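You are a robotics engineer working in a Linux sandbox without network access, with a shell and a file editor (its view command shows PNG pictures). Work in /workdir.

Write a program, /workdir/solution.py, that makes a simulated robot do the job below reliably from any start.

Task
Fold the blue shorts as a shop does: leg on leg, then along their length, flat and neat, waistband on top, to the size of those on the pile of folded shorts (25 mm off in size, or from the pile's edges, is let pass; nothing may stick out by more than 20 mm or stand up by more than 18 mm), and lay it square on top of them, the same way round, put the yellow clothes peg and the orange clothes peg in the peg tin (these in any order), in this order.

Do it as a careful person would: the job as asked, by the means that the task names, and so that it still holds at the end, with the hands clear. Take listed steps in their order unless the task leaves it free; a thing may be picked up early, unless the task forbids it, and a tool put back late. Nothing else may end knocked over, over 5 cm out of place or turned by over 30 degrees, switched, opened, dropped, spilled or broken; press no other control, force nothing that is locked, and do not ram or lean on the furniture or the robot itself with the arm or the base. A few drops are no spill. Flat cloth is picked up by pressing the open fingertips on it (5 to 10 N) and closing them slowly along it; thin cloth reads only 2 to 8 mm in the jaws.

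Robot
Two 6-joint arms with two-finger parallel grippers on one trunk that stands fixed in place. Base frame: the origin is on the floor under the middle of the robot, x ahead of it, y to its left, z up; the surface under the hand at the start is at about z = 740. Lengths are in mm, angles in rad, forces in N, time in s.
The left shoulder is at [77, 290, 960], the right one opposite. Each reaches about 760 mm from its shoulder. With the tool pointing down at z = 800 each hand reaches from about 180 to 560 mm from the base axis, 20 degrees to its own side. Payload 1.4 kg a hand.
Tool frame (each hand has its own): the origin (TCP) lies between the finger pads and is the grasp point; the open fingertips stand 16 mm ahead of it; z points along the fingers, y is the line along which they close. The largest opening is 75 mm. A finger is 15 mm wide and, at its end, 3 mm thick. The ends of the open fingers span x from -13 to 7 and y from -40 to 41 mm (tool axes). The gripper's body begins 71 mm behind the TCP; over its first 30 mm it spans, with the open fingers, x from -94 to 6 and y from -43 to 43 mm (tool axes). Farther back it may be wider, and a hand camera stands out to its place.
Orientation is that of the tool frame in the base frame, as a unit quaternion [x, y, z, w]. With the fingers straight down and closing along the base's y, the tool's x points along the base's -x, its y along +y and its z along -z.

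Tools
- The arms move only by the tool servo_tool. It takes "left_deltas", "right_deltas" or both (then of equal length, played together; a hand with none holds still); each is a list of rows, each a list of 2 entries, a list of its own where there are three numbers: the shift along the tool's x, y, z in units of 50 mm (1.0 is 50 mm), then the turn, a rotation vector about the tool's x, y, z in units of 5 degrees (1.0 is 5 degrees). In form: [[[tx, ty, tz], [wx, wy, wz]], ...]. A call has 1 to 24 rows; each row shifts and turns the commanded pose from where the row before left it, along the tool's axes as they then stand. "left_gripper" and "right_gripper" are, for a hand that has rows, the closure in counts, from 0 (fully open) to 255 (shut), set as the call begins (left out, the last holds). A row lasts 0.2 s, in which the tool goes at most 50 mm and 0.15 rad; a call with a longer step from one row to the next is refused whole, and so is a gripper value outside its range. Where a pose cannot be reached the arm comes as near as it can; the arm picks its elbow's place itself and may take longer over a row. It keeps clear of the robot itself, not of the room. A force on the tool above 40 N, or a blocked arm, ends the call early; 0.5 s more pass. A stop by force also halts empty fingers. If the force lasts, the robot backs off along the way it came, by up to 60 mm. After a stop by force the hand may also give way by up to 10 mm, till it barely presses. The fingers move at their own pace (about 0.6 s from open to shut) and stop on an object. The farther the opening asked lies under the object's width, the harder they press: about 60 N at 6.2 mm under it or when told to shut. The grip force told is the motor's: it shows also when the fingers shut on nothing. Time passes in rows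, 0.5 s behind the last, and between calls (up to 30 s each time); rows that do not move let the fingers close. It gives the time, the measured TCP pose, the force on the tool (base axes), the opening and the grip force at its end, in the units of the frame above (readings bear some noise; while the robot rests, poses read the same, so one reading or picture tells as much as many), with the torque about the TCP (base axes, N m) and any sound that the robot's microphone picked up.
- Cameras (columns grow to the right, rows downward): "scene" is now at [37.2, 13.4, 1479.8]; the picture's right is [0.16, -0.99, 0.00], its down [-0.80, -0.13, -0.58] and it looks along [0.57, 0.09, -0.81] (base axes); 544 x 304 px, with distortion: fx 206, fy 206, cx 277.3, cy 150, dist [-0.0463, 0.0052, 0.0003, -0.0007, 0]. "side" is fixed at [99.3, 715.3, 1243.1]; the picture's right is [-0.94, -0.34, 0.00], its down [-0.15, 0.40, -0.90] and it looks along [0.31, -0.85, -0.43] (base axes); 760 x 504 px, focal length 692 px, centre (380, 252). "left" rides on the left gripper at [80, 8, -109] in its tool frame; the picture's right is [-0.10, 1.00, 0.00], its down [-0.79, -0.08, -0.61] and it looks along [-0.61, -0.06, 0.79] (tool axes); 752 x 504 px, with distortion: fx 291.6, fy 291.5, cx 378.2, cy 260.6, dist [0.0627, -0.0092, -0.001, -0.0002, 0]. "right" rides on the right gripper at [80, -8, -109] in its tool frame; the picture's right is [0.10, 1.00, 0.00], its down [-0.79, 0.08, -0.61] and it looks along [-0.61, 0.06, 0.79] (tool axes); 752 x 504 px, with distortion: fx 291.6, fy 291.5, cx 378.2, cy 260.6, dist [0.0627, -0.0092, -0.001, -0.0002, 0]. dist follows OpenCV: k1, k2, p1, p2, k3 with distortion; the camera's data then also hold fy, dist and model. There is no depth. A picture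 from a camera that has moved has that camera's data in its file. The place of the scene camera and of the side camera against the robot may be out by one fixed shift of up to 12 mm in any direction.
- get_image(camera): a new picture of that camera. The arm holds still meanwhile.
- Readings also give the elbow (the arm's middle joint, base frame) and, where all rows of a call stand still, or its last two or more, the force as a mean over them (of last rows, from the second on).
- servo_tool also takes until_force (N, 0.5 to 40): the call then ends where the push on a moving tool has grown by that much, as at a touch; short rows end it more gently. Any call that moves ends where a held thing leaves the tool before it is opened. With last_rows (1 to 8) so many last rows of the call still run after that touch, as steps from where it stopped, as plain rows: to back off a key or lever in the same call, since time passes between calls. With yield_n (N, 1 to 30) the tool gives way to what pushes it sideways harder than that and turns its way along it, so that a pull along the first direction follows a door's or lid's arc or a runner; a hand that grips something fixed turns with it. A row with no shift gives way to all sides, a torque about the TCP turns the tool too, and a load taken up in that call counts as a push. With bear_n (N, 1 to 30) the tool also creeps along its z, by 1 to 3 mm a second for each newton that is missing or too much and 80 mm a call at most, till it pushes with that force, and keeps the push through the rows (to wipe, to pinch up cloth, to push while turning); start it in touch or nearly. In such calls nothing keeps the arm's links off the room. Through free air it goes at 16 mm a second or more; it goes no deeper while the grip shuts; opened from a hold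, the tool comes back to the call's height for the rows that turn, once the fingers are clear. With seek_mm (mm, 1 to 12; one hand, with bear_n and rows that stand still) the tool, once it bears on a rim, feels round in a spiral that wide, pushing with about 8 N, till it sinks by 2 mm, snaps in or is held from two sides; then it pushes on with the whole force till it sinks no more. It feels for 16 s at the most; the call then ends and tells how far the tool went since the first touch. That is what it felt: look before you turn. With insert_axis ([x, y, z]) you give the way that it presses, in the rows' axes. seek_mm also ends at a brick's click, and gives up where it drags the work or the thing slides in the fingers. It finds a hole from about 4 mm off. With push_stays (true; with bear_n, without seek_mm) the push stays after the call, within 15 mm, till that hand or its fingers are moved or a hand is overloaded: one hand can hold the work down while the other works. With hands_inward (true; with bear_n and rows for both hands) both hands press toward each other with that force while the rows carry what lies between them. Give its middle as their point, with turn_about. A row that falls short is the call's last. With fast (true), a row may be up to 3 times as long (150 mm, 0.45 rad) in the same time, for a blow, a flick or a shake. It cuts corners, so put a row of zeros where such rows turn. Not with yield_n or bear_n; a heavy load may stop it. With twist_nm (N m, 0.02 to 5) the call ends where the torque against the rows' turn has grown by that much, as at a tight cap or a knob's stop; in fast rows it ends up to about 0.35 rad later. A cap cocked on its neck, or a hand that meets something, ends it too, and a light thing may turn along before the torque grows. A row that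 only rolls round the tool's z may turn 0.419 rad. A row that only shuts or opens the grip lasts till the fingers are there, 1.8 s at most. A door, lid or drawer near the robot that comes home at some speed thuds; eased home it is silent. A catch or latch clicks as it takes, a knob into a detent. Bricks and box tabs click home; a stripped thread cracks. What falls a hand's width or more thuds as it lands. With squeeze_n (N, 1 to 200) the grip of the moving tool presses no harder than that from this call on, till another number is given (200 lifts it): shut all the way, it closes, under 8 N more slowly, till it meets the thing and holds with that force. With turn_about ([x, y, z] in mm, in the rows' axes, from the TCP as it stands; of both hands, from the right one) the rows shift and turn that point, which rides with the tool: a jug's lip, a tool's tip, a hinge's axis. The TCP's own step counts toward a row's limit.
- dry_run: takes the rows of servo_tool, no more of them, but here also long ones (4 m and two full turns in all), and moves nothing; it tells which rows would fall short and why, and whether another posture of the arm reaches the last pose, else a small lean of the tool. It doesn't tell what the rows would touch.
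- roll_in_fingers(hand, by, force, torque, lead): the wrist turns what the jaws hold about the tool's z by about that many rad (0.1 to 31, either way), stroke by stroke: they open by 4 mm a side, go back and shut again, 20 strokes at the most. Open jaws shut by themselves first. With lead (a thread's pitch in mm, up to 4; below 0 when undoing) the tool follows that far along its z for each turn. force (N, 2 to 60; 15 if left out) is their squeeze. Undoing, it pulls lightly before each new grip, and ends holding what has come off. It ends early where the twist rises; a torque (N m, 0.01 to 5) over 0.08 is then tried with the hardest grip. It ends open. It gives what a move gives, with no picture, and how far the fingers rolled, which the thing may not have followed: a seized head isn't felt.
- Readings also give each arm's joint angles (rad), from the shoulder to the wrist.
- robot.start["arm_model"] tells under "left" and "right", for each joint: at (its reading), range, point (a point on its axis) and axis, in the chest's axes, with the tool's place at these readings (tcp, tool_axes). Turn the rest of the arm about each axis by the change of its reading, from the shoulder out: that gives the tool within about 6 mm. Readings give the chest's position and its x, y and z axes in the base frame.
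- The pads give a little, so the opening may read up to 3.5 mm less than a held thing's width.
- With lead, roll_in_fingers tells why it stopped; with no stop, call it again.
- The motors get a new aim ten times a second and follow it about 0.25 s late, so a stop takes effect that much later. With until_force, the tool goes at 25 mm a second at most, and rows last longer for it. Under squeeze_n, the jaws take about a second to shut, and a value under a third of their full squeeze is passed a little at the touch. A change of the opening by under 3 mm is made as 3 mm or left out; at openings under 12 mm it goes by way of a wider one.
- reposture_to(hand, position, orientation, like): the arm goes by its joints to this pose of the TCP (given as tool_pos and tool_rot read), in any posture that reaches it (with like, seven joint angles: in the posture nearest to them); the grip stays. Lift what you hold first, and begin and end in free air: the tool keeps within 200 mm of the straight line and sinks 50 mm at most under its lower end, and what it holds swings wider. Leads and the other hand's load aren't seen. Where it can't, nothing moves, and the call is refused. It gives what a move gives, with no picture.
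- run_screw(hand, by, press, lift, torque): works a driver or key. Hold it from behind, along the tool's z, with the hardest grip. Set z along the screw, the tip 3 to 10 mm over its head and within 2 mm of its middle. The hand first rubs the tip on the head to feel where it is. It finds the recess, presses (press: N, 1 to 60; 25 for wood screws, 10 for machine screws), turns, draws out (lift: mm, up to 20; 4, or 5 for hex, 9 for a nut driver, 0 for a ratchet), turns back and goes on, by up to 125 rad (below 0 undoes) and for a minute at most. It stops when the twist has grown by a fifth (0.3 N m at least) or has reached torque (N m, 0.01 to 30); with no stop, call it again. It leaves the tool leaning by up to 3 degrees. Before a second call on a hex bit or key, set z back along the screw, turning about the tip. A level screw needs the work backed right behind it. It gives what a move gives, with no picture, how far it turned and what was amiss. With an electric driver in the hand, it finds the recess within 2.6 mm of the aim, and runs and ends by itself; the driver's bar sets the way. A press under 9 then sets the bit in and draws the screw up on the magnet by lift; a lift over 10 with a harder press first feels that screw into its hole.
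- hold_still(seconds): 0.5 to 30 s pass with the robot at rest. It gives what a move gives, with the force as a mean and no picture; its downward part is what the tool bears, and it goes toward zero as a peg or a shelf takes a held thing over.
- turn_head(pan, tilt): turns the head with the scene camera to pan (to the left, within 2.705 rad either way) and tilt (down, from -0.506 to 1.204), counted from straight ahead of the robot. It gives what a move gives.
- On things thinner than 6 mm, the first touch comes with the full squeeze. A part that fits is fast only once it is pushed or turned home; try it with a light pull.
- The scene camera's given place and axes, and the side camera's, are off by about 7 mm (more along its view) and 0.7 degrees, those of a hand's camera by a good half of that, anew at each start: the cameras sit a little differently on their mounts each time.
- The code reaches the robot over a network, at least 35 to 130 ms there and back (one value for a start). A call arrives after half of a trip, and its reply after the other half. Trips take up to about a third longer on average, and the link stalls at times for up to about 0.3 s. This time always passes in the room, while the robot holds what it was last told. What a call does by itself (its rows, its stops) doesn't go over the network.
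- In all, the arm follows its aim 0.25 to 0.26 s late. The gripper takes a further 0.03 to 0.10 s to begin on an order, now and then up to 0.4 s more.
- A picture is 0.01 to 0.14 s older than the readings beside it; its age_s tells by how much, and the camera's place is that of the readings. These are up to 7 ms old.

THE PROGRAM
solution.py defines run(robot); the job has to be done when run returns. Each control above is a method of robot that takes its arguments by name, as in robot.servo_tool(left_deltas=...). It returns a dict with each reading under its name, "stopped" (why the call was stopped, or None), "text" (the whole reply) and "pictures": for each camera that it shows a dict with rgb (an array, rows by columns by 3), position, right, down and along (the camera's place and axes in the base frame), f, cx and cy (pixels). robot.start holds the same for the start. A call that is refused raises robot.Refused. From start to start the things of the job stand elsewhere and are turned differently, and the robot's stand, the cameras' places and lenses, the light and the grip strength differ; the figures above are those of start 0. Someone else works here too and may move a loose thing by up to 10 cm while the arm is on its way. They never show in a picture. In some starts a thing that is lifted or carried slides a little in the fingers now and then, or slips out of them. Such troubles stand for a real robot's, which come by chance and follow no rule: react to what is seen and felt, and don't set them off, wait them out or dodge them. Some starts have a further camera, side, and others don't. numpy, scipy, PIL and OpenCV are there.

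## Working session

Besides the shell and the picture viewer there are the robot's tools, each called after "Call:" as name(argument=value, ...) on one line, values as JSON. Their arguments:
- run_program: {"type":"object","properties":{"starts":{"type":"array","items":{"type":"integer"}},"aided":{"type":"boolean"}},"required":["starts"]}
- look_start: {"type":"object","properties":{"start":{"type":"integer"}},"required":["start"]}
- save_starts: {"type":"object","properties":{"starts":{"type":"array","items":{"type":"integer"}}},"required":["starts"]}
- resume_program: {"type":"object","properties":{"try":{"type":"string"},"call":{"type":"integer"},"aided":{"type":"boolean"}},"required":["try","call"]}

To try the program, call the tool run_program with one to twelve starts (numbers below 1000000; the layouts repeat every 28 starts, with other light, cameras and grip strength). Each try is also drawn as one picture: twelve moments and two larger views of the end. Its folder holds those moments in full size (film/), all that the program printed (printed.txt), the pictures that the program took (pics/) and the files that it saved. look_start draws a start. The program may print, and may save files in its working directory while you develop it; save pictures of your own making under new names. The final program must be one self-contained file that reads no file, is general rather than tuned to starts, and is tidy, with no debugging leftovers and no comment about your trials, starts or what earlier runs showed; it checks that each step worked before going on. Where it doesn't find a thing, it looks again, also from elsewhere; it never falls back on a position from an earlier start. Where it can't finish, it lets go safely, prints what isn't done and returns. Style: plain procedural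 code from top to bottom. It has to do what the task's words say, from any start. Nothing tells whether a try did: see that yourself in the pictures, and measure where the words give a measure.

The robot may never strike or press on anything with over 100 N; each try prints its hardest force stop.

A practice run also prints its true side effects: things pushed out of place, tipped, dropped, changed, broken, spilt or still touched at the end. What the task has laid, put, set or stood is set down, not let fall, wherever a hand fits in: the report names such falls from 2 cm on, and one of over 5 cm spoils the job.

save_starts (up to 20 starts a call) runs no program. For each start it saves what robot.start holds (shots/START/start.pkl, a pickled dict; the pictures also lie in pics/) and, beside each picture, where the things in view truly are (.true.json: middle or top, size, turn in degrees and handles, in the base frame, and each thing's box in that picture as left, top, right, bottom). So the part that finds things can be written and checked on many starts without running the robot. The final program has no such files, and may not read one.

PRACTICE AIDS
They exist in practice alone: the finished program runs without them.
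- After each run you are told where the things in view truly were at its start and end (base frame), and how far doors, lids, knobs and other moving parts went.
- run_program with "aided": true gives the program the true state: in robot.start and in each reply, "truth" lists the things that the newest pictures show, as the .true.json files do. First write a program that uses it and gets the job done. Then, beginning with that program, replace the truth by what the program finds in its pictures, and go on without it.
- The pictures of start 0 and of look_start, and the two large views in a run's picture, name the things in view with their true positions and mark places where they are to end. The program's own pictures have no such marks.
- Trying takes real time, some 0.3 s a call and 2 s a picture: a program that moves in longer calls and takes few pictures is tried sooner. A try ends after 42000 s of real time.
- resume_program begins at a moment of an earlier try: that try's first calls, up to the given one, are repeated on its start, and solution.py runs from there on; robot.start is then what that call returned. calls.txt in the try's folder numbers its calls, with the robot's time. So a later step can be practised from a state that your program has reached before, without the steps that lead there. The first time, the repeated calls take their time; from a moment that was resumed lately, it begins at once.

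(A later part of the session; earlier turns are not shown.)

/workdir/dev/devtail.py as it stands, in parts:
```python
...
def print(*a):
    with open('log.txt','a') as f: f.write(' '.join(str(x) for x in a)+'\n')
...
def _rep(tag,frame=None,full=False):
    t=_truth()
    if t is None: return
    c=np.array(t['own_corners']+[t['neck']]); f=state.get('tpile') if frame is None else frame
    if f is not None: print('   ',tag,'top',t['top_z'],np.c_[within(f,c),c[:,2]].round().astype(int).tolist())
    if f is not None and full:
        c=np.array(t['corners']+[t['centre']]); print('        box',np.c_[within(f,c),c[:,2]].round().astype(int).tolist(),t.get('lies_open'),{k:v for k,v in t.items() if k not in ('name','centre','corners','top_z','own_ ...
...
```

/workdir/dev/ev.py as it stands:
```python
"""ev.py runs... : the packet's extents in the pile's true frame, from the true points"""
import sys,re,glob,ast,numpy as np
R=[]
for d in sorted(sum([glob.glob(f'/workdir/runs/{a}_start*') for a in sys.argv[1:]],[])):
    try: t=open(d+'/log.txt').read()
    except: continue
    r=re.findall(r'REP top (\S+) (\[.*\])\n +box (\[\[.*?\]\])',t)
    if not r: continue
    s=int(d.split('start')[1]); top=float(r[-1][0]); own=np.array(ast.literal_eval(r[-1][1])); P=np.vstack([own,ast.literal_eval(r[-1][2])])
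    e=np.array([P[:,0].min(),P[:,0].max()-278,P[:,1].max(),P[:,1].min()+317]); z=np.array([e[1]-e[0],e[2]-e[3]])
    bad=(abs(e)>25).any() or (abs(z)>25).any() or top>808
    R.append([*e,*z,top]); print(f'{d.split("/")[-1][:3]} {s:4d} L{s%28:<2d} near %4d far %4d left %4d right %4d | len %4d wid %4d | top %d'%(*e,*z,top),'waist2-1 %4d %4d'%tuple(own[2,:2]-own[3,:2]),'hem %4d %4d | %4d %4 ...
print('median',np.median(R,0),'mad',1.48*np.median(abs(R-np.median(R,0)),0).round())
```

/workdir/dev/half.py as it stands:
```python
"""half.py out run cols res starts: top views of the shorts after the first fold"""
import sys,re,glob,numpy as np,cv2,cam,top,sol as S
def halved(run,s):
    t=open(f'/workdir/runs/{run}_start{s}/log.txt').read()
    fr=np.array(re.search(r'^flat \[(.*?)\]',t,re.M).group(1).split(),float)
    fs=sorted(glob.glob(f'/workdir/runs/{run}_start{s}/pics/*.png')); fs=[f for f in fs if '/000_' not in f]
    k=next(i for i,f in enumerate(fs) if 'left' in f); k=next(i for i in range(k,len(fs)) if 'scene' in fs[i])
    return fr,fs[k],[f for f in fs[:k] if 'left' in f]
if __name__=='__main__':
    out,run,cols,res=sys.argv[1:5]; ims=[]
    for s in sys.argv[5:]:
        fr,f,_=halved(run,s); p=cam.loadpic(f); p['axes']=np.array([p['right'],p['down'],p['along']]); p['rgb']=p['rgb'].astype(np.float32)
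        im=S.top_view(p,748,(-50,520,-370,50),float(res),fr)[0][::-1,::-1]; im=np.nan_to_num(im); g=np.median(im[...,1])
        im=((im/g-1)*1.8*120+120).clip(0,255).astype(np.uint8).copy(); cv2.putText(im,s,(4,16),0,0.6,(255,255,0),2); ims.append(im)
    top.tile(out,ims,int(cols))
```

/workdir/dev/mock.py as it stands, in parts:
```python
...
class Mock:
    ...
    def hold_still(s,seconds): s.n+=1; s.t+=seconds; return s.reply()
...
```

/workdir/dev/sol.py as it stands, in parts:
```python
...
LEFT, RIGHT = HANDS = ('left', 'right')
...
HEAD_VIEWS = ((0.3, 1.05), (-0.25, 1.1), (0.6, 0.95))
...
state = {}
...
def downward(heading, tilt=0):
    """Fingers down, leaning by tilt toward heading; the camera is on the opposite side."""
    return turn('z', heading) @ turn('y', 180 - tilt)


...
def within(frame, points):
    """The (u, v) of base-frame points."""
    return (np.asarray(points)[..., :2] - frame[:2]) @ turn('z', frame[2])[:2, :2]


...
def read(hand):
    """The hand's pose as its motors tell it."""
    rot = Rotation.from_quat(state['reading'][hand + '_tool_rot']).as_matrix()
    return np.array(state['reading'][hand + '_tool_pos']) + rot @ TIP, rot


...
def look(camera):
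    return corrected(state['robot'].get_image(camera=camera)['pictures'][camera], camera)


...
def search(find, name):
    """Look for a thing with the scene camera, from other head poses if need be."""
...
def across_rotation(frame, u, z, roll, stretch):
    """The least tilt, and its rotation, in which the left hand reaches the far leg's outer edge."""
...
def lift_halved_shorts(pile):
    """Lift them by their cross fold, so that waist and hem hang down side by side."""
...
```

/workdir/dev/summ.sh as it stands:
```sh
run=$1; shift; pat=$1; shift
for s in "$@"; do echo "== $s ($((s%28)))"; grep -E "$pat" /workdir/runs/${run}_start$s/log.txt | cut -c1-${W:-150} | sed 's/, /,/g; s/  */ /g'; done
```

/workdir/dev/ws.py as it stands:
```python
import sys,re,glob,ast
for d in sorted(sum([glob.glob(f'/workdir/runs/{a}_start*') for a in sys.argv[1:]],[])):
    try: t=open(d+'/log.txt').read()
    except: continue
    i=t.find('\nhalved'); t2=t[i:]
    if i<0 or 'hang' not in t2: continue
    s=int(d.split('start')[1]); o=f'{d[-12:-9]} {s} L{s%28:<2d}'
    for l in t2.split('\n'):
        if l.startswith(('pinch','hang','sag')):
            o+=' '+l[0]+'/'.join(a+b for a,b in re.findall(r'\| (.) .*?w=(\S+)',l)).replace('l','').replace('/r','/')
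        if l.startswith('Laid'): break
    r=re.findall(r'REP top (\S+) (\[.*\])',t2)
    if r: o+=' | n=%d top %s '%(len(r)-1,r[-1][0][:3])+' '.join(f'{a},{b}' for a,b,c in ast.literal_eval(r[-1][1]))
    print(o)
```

```bash
cd /workdir/dev; python ev.py 028; python ws.py 028 | cut -d'|' -f1; W=170 bash summ.sh 028 'Laid|On the|Not done|Trace|!!|cut short' 532 533 535 538 540 541 543 549 553 554 556 558; python top.py a 028 last 4 1.3 532 533 535 538 540 541 543 549 553 554 556 558
```

```text
028  532 L0  near   -1 far   -1 left   -3 right   12 | len    0 wid  -15 | top 803 waist2-1  -15  -16 hem  219 -303 |  203 -305 n=1 
028  533 L1  near    5 far   -3 left   -8 right    6 | len   -8 wid  -14 | top 812 waist2-1  -11   16 hem  218 -311 |  181 -310 n=1 BAD
028  535 L3  near   -2 far   -1 left  -12 right    5 | len    1 wid  -17 | top 803 waist2-1  -15   -6 hem  213 -311 |  202 -312 n=1 
028  538 L6  near  -10 far    5 left    2 right  -14 | len   15 wid   16 | top 799 waist2-1  -15  -49 hem  204 -302 |  172 -331 n=1 
028  540 L8  near    4 far    4 left  -11 right   -5 | len    0 wid   -6 | top 804 waist2-1   -7   -9 hem  215 -312 |  191 -322 n=1 
028  541 L9  near   -2 far  -13 left   10 right    0 | len  -11 wid   10 | top 806 waist2-1   -6    9 hem  183 -317 |  171 -307 n=3 
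028  543 L11 near  -39 far   21 left  120 right   17 | len   60 wid  103 | top 816 waist2-1  -17 -350 hem   35  -95 |   29 -300 n=3 BAD
028  549 L17 near   -5 far    8 left   -9 right  -15 | len   13 wid    6 | top 799 waist2-1  -25  -16 hem  194 -332 |  199 -325 n=1 
028  553 L21 near   -3 far   13 left  -17 right  -18 | len   16 wid    1 | top 807 waist2-1  -15  -27 hem  213 -312 |  184 -335 n=1 
028  554 L22 near    0 far    5 left  -12 right  -14 | len    5 wid    2 | top 798 waist2-1  -16  -27 hem  203 -331 |  191 -327 n=1 
028  556 L24 near    1 far  -10 left   -1 right   12 | len  -11 wid  -13 | top 803 waist2-1  -15    7 hem  187 -305 |  161 -285 n=1 
028  558 L26 near   -7 far    1 left    0 right  -22 | len    8 wid   22 | top 801 waist2-1   -4   15 hem  188 -339 |  154 -331 n=1 
median [ -2.    2.5  -5.5  -2.5   3.    1.5 803. ] mad [ 4.44  5.92  8.88 17.76 14.8  20.72  5.92]
028 532 L0  p8.1/6.9 h7.2/6.6 s6.9/6.3 s6.6/6.3 
028 533 L1  p11.2/8.6 h10.4/4.7 s10.1/4.3 s9.7/4.3 
028 535 L3  p9.3/6.5 h9.0/6.2 s8.7/5.3 s8.1/5.3 
028 538 L6  p9.2/7.5 h8.2/7.0 s7.7/4.4 s7.5/4.4 
028 540 L8  p9.1/6.5 h8.3/6.0 s7.8/5.2 s7.5/5.2 
028 541 L9  p7.8/7.1 h7.3/6.9 s7.1/6.9 s6.6/6.7 
028 543 L11 p6.7/3.7 pr6.3 pr4.4 pr3.7 pr6.7 h6.3/5.5 s4.8/5.5 s4.4/5.2 
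028 549 L17 p6.6/5.9 h6.3/5.6 s5.9/5.6 s5.9/5.2 
028 553 L21 p8.2/8.4 h7.9/5.4 s7.7/5.0 s7.4/4.9 
028 554 L22 p7.5/7.8 h7.2/7.5 s6.9/7.5 s6.6/7.2 
028 556 L24 p10.4/6.2 h10.1/5.0 s9.8/4.8 s9.8/4.5 
028 558 L26 p8.7/8.1 h8.1/7.4 s7.8/7.2 s7.5/7.0 
== 532 (0)
Laid out: waistband at 270 (least 266),left edge at -8.
On the pile: waistband at 258 (least 250),left edge at -2.
Move cut short: stopped in row 1 (right hand): the force on the tool passed its limit at 40 N (the readings are from after the stop); the commanded pose is now the measur
== 533 (1)
Laid out: waistband at 272 (least 272),left edge at -16.
On the pile: waistband at 254 (least 252),left edge at -4.
Move cut short: stopped in row 11 (right hand): the force on the tool passed its limit at 40 N (the readings are from after the stop); the commanded pose is now the measu
== 535 (3)
Laid out: waistband at 273 (least 272),left edge at -16.
Move cut short: out of reach
 !! ["left hand out of reach,approached as far as the arm can: row 1 (row 1: the arm can't take that pose from this posture; short by 0.0 mm and 0.087 rad)"] [[0.0,0.
On the pile: waistband at 260 (least 256),left edge at -6.
== 538 (6)
Laid out: waistband at 275 (least 268),left edge at 16.
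On the pile: waistband at 268 (least 262),left edge at 8.
== 540 (8)
Laid out: waistband at 280 (least 278),left edge at -16.
On the pile: waistband at 266 (least 266),left edge at -6.
== 541 (9)
Laid out: waistband at 252 (least 242),left edge at 25.
Laid out: waistband at 248 (least 234),left edge at 17.
Laid out: waistband at 250 (least 238),left edge at 20.
On the pile: waistband at 244 (least 238),left edge at 12.
Not done: the blue shorts folded square on the pile
== 543 (11)
Laid out: waistband at 268 (least 262),left edge at 118.
Move cut short: stopped in row 9 (left hand): the arm was blocked; the commanded pose is now the measured one
Move cut short: stopped in row 6 (left hand): the arm was blocked; the commanded pose is now the measured one
Laid out: waistband at 270 (least -80),left edge at 110.
Move cut short: stopped in row 9 (left hand): the arm was blocked; the commanded pose is now the measured one
Move cut short: stopped in row 6 (left hand): the arm was blocked; the commanded pose is now the measured one
Laid out: waistband at 258 (least -80),left edge at 118.
On the pile: waistband at 259 (least 254),left edge at 118.
Not done: the blue shorts folded square on the pile
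== 549 (17)
Laid out: waistband at 280 (least 278),left edge at -12.
On the pile: waistband at 268 (least 262),left edge at -6.
== 553 (21)
Laid out: waistband at 278 (least 274),left edge at -14.
On the pile: waistband at 274 (least 274),left edge at -12.
== 554 (22)
Laid out: waistband at 278 (least 276),left edge at -8.
On the pile: waistband at 268 (least 264),left edge at -6.
== 556 (24)
Laid out: waistband at 266 (least 260),left edge at 0.
On the pile: waistband at 252 (least 246),left edge at 2.
== 558 (26)
Laid out: waistband at 270 (least 264),left edge at 16.
On the pile: waistband at 258 (least 254),left edge at 2.
```

View /workdir/view/a.png

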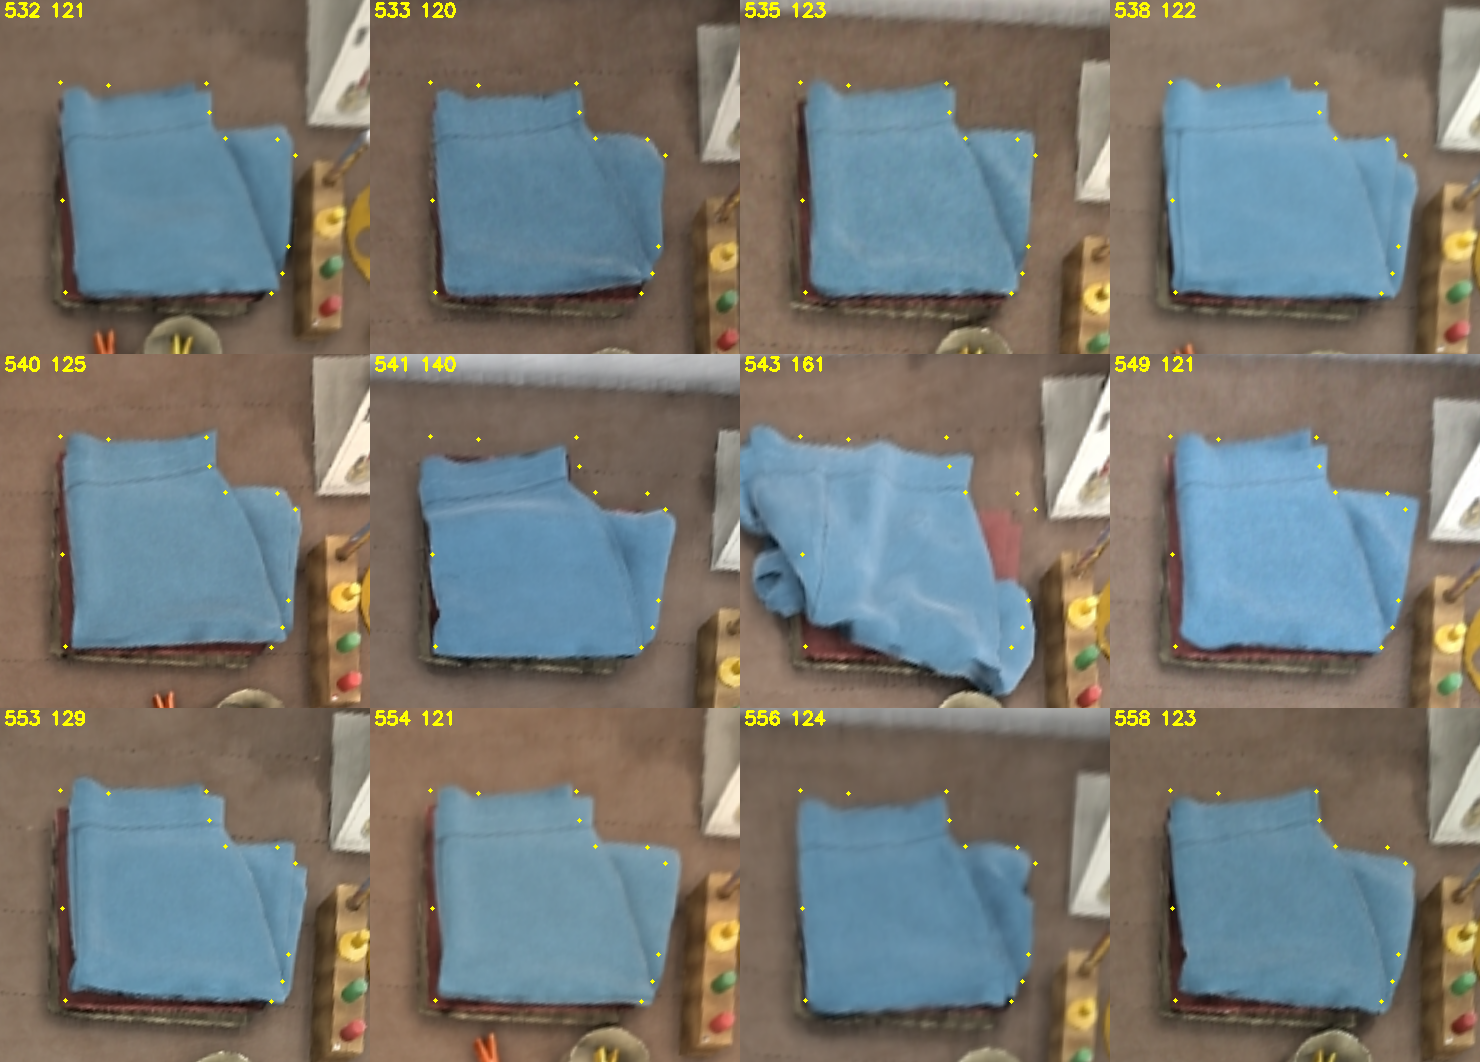

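```bash
cd /workdir/dev; sed -n '/^halved/,/^hang/p' ../runs/028_start543/log.txt | cut -c1-170; for s in 532 533; do echo "== $s"; sed -n '/^On the pile/,$p' ../runs/028_start$s/log.txt | cut -c1-150; grep -n -i "stop" ../runs/028_start$s/calls.txt | head -3; done; for s in 538 543 553 554 549 558; do grep -A1 "^halved" ../runs/028_start$s/log.txt | tr '\n' ' ' | sed 's/scene err.*true//' | cut -c1-170; echo; done; python half.py a 028 6 2.2 532 533 535 538 540 541 543 549 553 554 556 558
```

```text
halved [295.7  94.4   6.1] scene err [-6.9 -6.1 -6.9]
    true top 769.0 [[334, -202, 742], [349, -219, 765], [788, -44, 748], [794, -26, 747], [769, 142, 765]]
  locate left red True [ -2.  29. -13.] [0.6 0.7 0.9]
  locate right red True [ 1.  5. -6.] [ 2.  -1.1 -1.4]
  locate left blue True [ -8.   0. -10.] [ 1.3  2.2 -4.2]
  locate right blue True [ 0.  7. -5.] [ 0.1  0.4 -2.8]
press t=62 | l [509  80 746] d=[10 -2 22] Fz=7 w=74.7 | r [ 530 -140  743] d=[ 7  3 19] Fz=5 w=75.1
pinch t=69 | l [514  72 747] d=[ 14 -10  29] Fz=7 w=6.7 | r [ 529 -136  741] d=[ 5  7 29] Fz=9 w=3.7
pinch t=78 | r [ 536 -133  741] d=[12 10 35] Fz=13 w=6.3
press t=85 | r [ 535 -140  748] d=[11  3 24] Fz=6 w=74.4
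pinch t=90 | r [ 527 -137  745] d=[ 3  6 28] Fz=8 w=4.4
pinch t=99 | r [ 529 -134  746] d=[ 6  9 35] Fz=12 w=3.7
press t=103 | r [ 527 -141  741] d=[ 3  2 21] Fz=8 w=74.7
pinch t=108 | r [ 517 -140  742] d=[-6  3 22] Fz=8 w=6.7
hang t=112 | l [ 502    3 1082] d=[-7 -3 -5] Fz=-4 w=6.3 | r [ 523 -249 1070] d=[ -5   6 -18] Fz=-0 w=5.5
== 532
On the pile: waistband at 258 (least 250), left edge at -2.
Done: the blue shorts folded square on the pile
  peg ahead 0 w 45.3
pick yellow [325.5 -98.6 -10. ] 742.703149799084 t=110 | r [ 308 -108  768] d=[-5 -2 -8] Fz=-3 w=16.8
  peg ahead 2 w 16.8
  set True [ 326. -248.] [ 326. -258.  752.] [ 324. -249.  765.]
Done: the yellow peg in the tin
  peg ahead 0 w 44.7
pick orange [ 335.6 -158.3    7.5] 741.7401264230593 t=138 | r [ 312 -173  764] d=[-4  0 -8] Fz=-3 w=16.8
  peg ahead 1 w 16.8
Move cut short: stopped in row 1 (right hand): the force on the tool passed its limit at 40 N (the readings are from after the stop); the commanded po
  set True [ 326. -248.] [ 324. -234.  752.] [ 325. -253.  765.]
Done: the orange peg in the tin
end t=152
== 533
On the pile: waistband at 254 (least 252), left edge at -4.
Done: the blue shorts folded square on the pile
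  peg ahead -9 w 45.4
pick yellow [367.1 -43.1 -35.9] 746.5097807984877 t=109 | r [362 -39 754] d=[ -8   1 -16] Fz=-3 w=19.1
  peg ahead -3 w 18.7
Move cut short: stopped in row 11 (right hand): the force on the tool passed its limit at 40 N (the readings are from after the stop); the commanded p
  set True [ 322. -234.] [ 333. -240.  753.] [ 331. -239.  765.]
Done: the yellow peg in the tin
  peg ahead -5 w 45.0
pick orange [ 336.4 -147.3  -37.2] 744.6219753027124 t=133 | r [ 328 -149  763] d=[-5  2 -9] Fz=-4 w=18.4
  peg ahead -2 w 18.4
  set True [ 326. -232.] [ 333. -241.  771.] [ 330. -247.  765.]
Done: the orange peg in the tin
end t=147
halved [297.  160.5   5.4]  top 767.0 [[327, -140, 742], [332, -160, 758], [787, 2, 743], [791, 27, 747], [772, 191, 765]] 

halved [295.7  94.4   6.1]  top 769.0 [[334, -202, 742], [349, -219, 765], [788, -44, 748], [794, -26, 747], [769, 142, 765]] 

halved [299.2 163.3   5.1]  top 769.0 [[344, -150, 742], [348, -157, 765], [788, 13, 751], [793, 29, 747], [771, 203, 763]] 

halved [255.  187.6   3. ]  top 767.0 [[280, -127, 742], [280, -132, 756], [736, 18, 757], [743, 24, 747], [731, 206, 760]] 

halved [249.2 190.9   2.3]  top 768.0 [[279, -126, 742], [261, -116, 754], [724, 22, 755], [741, 27, 748], [725, 207, 762]] 

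halved [302.2 127.7   4.3]  top 766.0 [[331, -184, 742], [350, -185, 759], [790, -13, 754], [794, -29, 748], [779, 164, 749]] 
```

View /workdir/view/a.png

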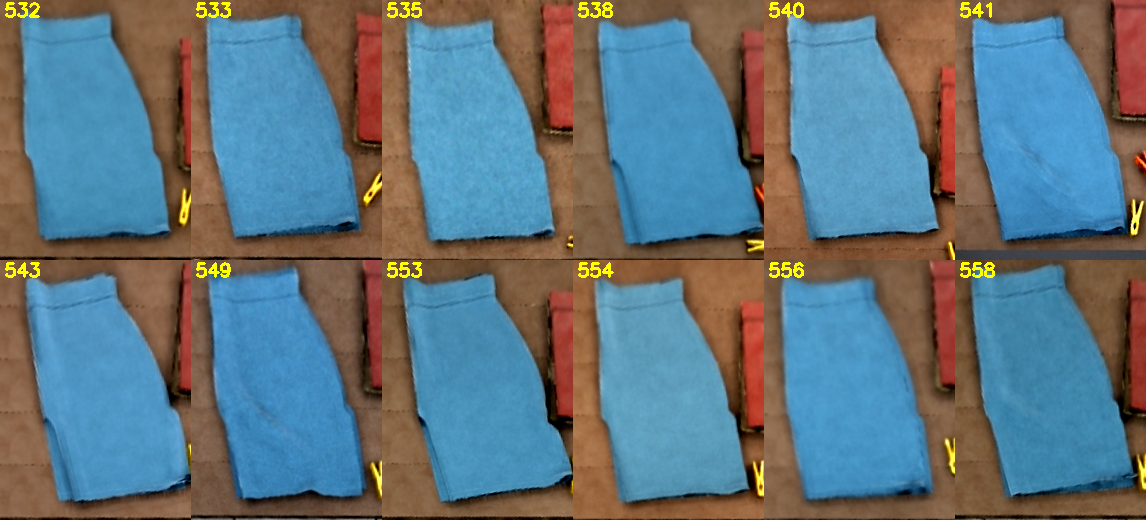

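```bash
cd /workdir/dev; cat > ov.py <<'P'
import sys,glob,re,ast,numpy as np,sol as S
R=[]
for d in sorted(sum([glob.glob(f'/workdir/runs/{a}_start*') for a in sys.argv[1:]],[])):
    try: t=open(d+'/log.txt').read()
    except: continue
    f=re.search(r'^flat \[(.*?)\]\n +true top \S+ (\[.*\])',t,re.M); h=re.search(r'^halved \[(.*?)\].*\n +true top (\S+) (\[.*\])',t,re.M)
    if not(f and h): continue
    F=np.array(ast.literal_eval(f.group(2)),float); H=np.array(ast.literal_eval(h.group(3)),float); o=F[:2,:2].mean(0)
    fr=np.array(f.group(1).split(),float); e=re.findall(r'locate left blue True \[(.*?)\] \[(.*?)\]',t)
    e0,e1=[np.array(x[0].split(),float) for x in e[:2]]
    S.state['hand error']={'left':(np.zeros(3),np.eye(3))}; tilt=S.across_rotation(fr,85,790,0,492)[0]
    p=re.findall(r'^pinch t=\d+ \| l \[(.*?)\] d=\[(.*?)\] Fz=\S+ w=(\S+)$',t.split('halved')[0],re.M)[-1]; pv=S.within(fr,np.array(p[0].split(),float))
    w=re.search(r'^pinch t=\d+ \| l .*w=(\S+) \| r .*w=(\S+)',t,re.M)
    R.append((tilt,int(d.split('start')[1])%28,d[-12:],H[0,1]-o[1]+317,H[1,1]-H[0,1],H[1,0]-H[0,0],H[2,1]-H[3,1],H[4,1]-o[1],e0[1],e1[1],pv[1],p[2],w and w.group(2)))
for r in sorted(R): print('tilt %2d L%-2d %s | lower hem drag %4d | hem dv %4d du %4d | waist dv %4d neck %4d | err %3d %3d pinch v %d w %s | wR %s'%r)
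P
python ov.py 025 027 028
```

```text
tilt  0 L0  028_start532 | lower hem drag   -5 | hem dv   -4 du    3 | waist dv   -7 neck   -6 | err   9  -1 pinch v 281 w 4.2 | wR 6.9
tilt  0 L1  028_start533 | lower hem drag   -9 | hem dv   10 du   10 | waist dv   20 neck    3 | err   7  30 pinch v 284 w 5.4 | wR 8.6
tilt  0 L2  025_start450 | lower hem drag   -6 | hem dv    1 du    0 | waist dv   -1 neck   -1 | err  11   7 pinch v 281 w 4.8 | wR 6.5
tilt  0 L4  025_start452 | lower hem drag  -15 | hem dv    3 du   -5 | waist dv   -7 neck   -5 | err  10   6 pinch v 281 w 5.1 | wR 6.7
tilt  0 L4  027_start508 | lower hem drag  -14 | hem dv    2 du    1 | waist dv   -2 neck   -2 | err   1  -1 pinch v 280 w 3.8 | wR 6.8
tilt  0 L5  027_start509 | lower hem drag   -5 | hem dv    2 du   -5 | waist dv   -9 neck   -8 | err   1 -13 pinch v 280 w 3.6 | wR 7.6
tilt  0 L9  025_start457 | lower hem drag   -9 | hem dv   11 du    0 | waist dv   11 neck    0 | err -21  23 pinch v 281 w 3.5 | wR 6.8
tilt  0 L9  027_start513 | lower hem drag   -7 | hem dv   10 du    3 | waist dv   12 neck    1 | err -24  21 pinch v 283 w 3.8 | wR 6.1
tilt  0 L9  028_start541 | lower hem drag  -19 | hem dv   12 du    6 | waist dv   16 neck    5 | err -22  18 pinch v 282 w 3.5 | wR 7.1
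tilt  0 L14 025_start462 | lower hem drag   -5 | hem dv    1 du   -1 | waist dv   -3 neck   -2 | err   2  -6 pinch v 280 w 4.6 | wR 7.3
tilt  0 L15 027_start519 | lower hem drag  -13 | hem dv   10 du    8 | waist dv   12 neck    1 | err  14   6 pinch v 282 w 19.8 | wR 6.8
tilt  0 L19 027_start523 | lower hem drag   -6 | hem dv    3 du   -5 | waist dv   -8 neck   -7 | err -17   5 pinch v 283 w 5.2 | wR 7.7
tilt  0 L20 025_start468 | lower hem drag   -3 | hem dv   -7 du   -1 | waist dv  -15 neck  -10 | err  -3 -17 pinch v 283 w 3.6 | wR 6.2
tilt  0 L23 025_start471 | lower hem drag   -6 | hem dv    1 du   -6 | waist dv    0 neck    2 | err  14  -8 pinch v 282 w 4.3 | wR 7.6
tilt  0 L24 028_start556 | lower hem drag   -7 | hem dv   16 du    2 | waist dv   15 neck    2 | err   2   1 pinch v 284 w 3.6 | wR 6.2
tilt 10 L3  028_start535 | lower hem drag  -16 | hem dv    3 du    4 | waist dv   -1 neck   -7 | err  26  -2 pinch v 283 w 6.2 | wR 6.5
tilt 10 L7  027_start511 | lower hem drag  -12 | hem dv   -8 du    5 | waist dv   -6 neck  -14 | err  25 -10 pinch v 286 w 7.6 | wR 7.6
tilt 10 L8  025_start456 | lower hem drag  -12 | hem dv   -6 du   18 | waist dv   12 neck    4 | err   8 -16 pinch v 284 w 7.3 | wR 8.1
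tilt 10 L8  028_start540 | lower hem drag  -14 | hem dv   -2 du   -2 | waist dv   -4 neck   -4 | err  13 -20 pinch v 284 w 10.4 | wR 6.5
tilt 10 L12 027_start516 | lower hem drag  -27 | hem dv   -7 du   -2 | waist dv  -18 neck  -13 | err  10   9 pinch v 284 w 7.0 | wR 6.6
tilt 10 L16 027_start520 | lower hem drag  -21 | hem dv    2 du   18 | waist dv   16 neck    1 | err  36   4 pinch v 284 w 5.8 | wR 6.5
tilt 10 L17 028_start549 | lower hem drag  -19 | hem dv   10 du  -18 | waist dv   -5 neck   -3 | err  23  -7 pinch v 282 w 3.5 | wR 5.9
tilt 10 L22 028_start554 | lower hem drag  -20 | hem dv   -5 du    0 | waist dv   -6 neck   -4 | err  -5 -21 pinch v 284 w 5.7 | wR 7.8
tilt 15 L21 027_start525 | lower hem drag  -36 | hem dv   -3 du   24 | waist dv    7 neck   -3 | err   7   2 pinch v 288 w 6.5 | wR 4.3
tilt 15 L21 028_start553 | lower hem drag  -43 | hem dv   -7 du    4 | waist dv  -16 neck   -7 | err   0  -8 pinch v 287 w 11.6 | wR 8.4
tilt 20 L6  028_start538 | lower hem drag  -33 | hem dv  -20 du    5 | waist dv  -25 neck  -19 | err  -6 -21 pinch v 291 w 4.8 | wR 7.5
tilt 20 L16 025_start464 | lower hem drag  -21 | hem dv    0 du   25 | waist dv   16 neck    0 | err   6 -24 pinch v 288 w 3.3 | wR 8.6
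tilt 25 L10 025_start458 | lower hem drag  -42 | hem dv    9 du   10 | waist dv  -12 neck  -13 | err  -1   9 pinch v 290 w 5.1 | wR 7.2
tilt 25 L10 025_start486 | lower hem drag  -40 | hem dv   -1 du   20 | waist dv    3 neck    0 | err  -3  -5 pinch v 286 w 23.1 | wR 2.5
tilt 25 L10 027_start514 | lower hem drag  -41 | hem dv  -11 du   11 | waist dv  -11 neck  -11 | err  -2   5 pinch v 288 w 4.4 | wR 6.6
tilt 25 L11 025_start459 | lower hem drag  -33 | hem dv  -10 du   20 | waist dv   -5 neck   -5 | err  26 -14 pinch v 290 w 4.3 | wR 8.2
tilt 25 L11 027_start515 | lower hem drag  -30 | hem dv  -18 du   18 | waist dv   -5 neck   -8 | err  26  -6 pinch v 288 w 3.6 | wR 6.7
tilt 25 L26 025_start474 | lower hem drag  -35 | hem dv   21 du   14 | waist dv   20 neck    2 | err  28  -6 pinch v 289 w 4.3 | wR 3.7
tilt 25 L26 027_start530 | lower hem drag  -37 | hem dv    0 du   12 | waist dv   10 neck   -1 | err  25 -11 pinch v 289 w 4.6 | wR 3.4
tilt 25 L26 028_start558 | lower hem drag  -27 | hem dv   -1 du   19 | waist dv   16 neck    4 | err  10 -13 pinch v 288 w 4.7 | wR 8.1
tilt 30 L11 028_start543 | lower hem drag  -45 | hem dv  -17 du   15 | waist dv  -18 neck  -18 | err  24 -11 pinch v 287 w 6.7 | wR 3.7
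```

```bash
cd /workdir/dev; for r in 028_start543 027_start530 027_start525; do echo $r; grep -n "get_image" ../runs/$r/calls.txt | sed -n '7,14p' | cut -d: -f2 | tr '\n' ';'; echo; grep -E "mount|scene err|^pile" ../runs/$r/log.txt | head -3; done
cat > r2.py <<'P'


# ---- resume harness: from just before the pile is looked for
ERR={543:([-6.9,-6.1,-6.9],MOUNT543),530:([7.9,-7.4,-0.7],MOUNT530),525:(SC525,MOUNT525)}
def shot(*cams):
    for c in cams: look(c)
_press=press
def press(p,*a):
    _press(p,*a)
    if RIGHT in p: shot('right')
_pinch=pinch
def pinch(h):
    _pinch(h)
    if RIGHT in h: shot('right')
def run(robot):
    state.update({'robot': robot, 'reading': robot.hold_still(seconds=0.5), 'head': HEAD_VIEWS[0],
                  'camera error': {camera: np.zeros(3) for camera in ('scene', *HANDS)},
                  'hand error': {hand: (np.zeros(3), np.eye(3)) for hand in HANDS}})
    state['aim']={LEFT: (np.array([300, 480, 950.0]), downward(45)),RIGHT: (np.array([220, -520, 1000.0]), downward(20, 10))}
    state['camera error']['scene']=np.array(ERR[WHICH][0],float); state['camera error'][LEFT]=np.array(ERR[WHICH][1],float)
    try:
        pile = search(find_pile, 'the pile of folded shorts')[0]
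        lift_halved_shorts(pile); shot('scene'); _rep('hang')
    except Exception: print(traceback.format_exc())
P
```

```text
028_start543
44 50.6 s get_image;45 50.9 s get_image;48 54.6 s get_image;49 55.0 s get_image;52 57.6 s get_image;53 58.0 s get_image;83 112.1 s get_image;89 120.6 s get_image;
  mount [2.7 1.7 0. ]
pile [ 527.6 -178.5   -3. ] true [ 528.5 -172.9   -3. ]
halved [295.7  94.4   6.1] scene err [-6.9 -6.1 -6.9]
027_start530
44 56.5 s get_image;45 56.9 s get_image;48 60.7 s get_image;49 61.1 s get_image;52 63.8 s get_image;53 64.3 s get_image;74 107.7 s get_image;80 116.4 s get_image;
  mount [-1.3 -2.   0. ]
pile [ 474.8 -165.    -1.3] true [ 477.8 -160.6   -1. ]
halved [300.9 117.1   4.9] scene err [ 7.9 -7.4 -0.7]
027_start525
44 54.0 s get_image;45 54.3 s get_image;48 57.9 s get_image;49 58.3 s get_image;52 61.1 s get_image;53 61.6 s get_image;74 103.2 s get_image;80 112.1 s get_image;
  mount [ 2.7 -4.8  0. ]
pile [ 477.1 -116.5    3.3] true [ 466.6 -113.9    2. ]
halved [305.7 172.2   5.8] scene err [-0.7 -4.7 -7.8]
```

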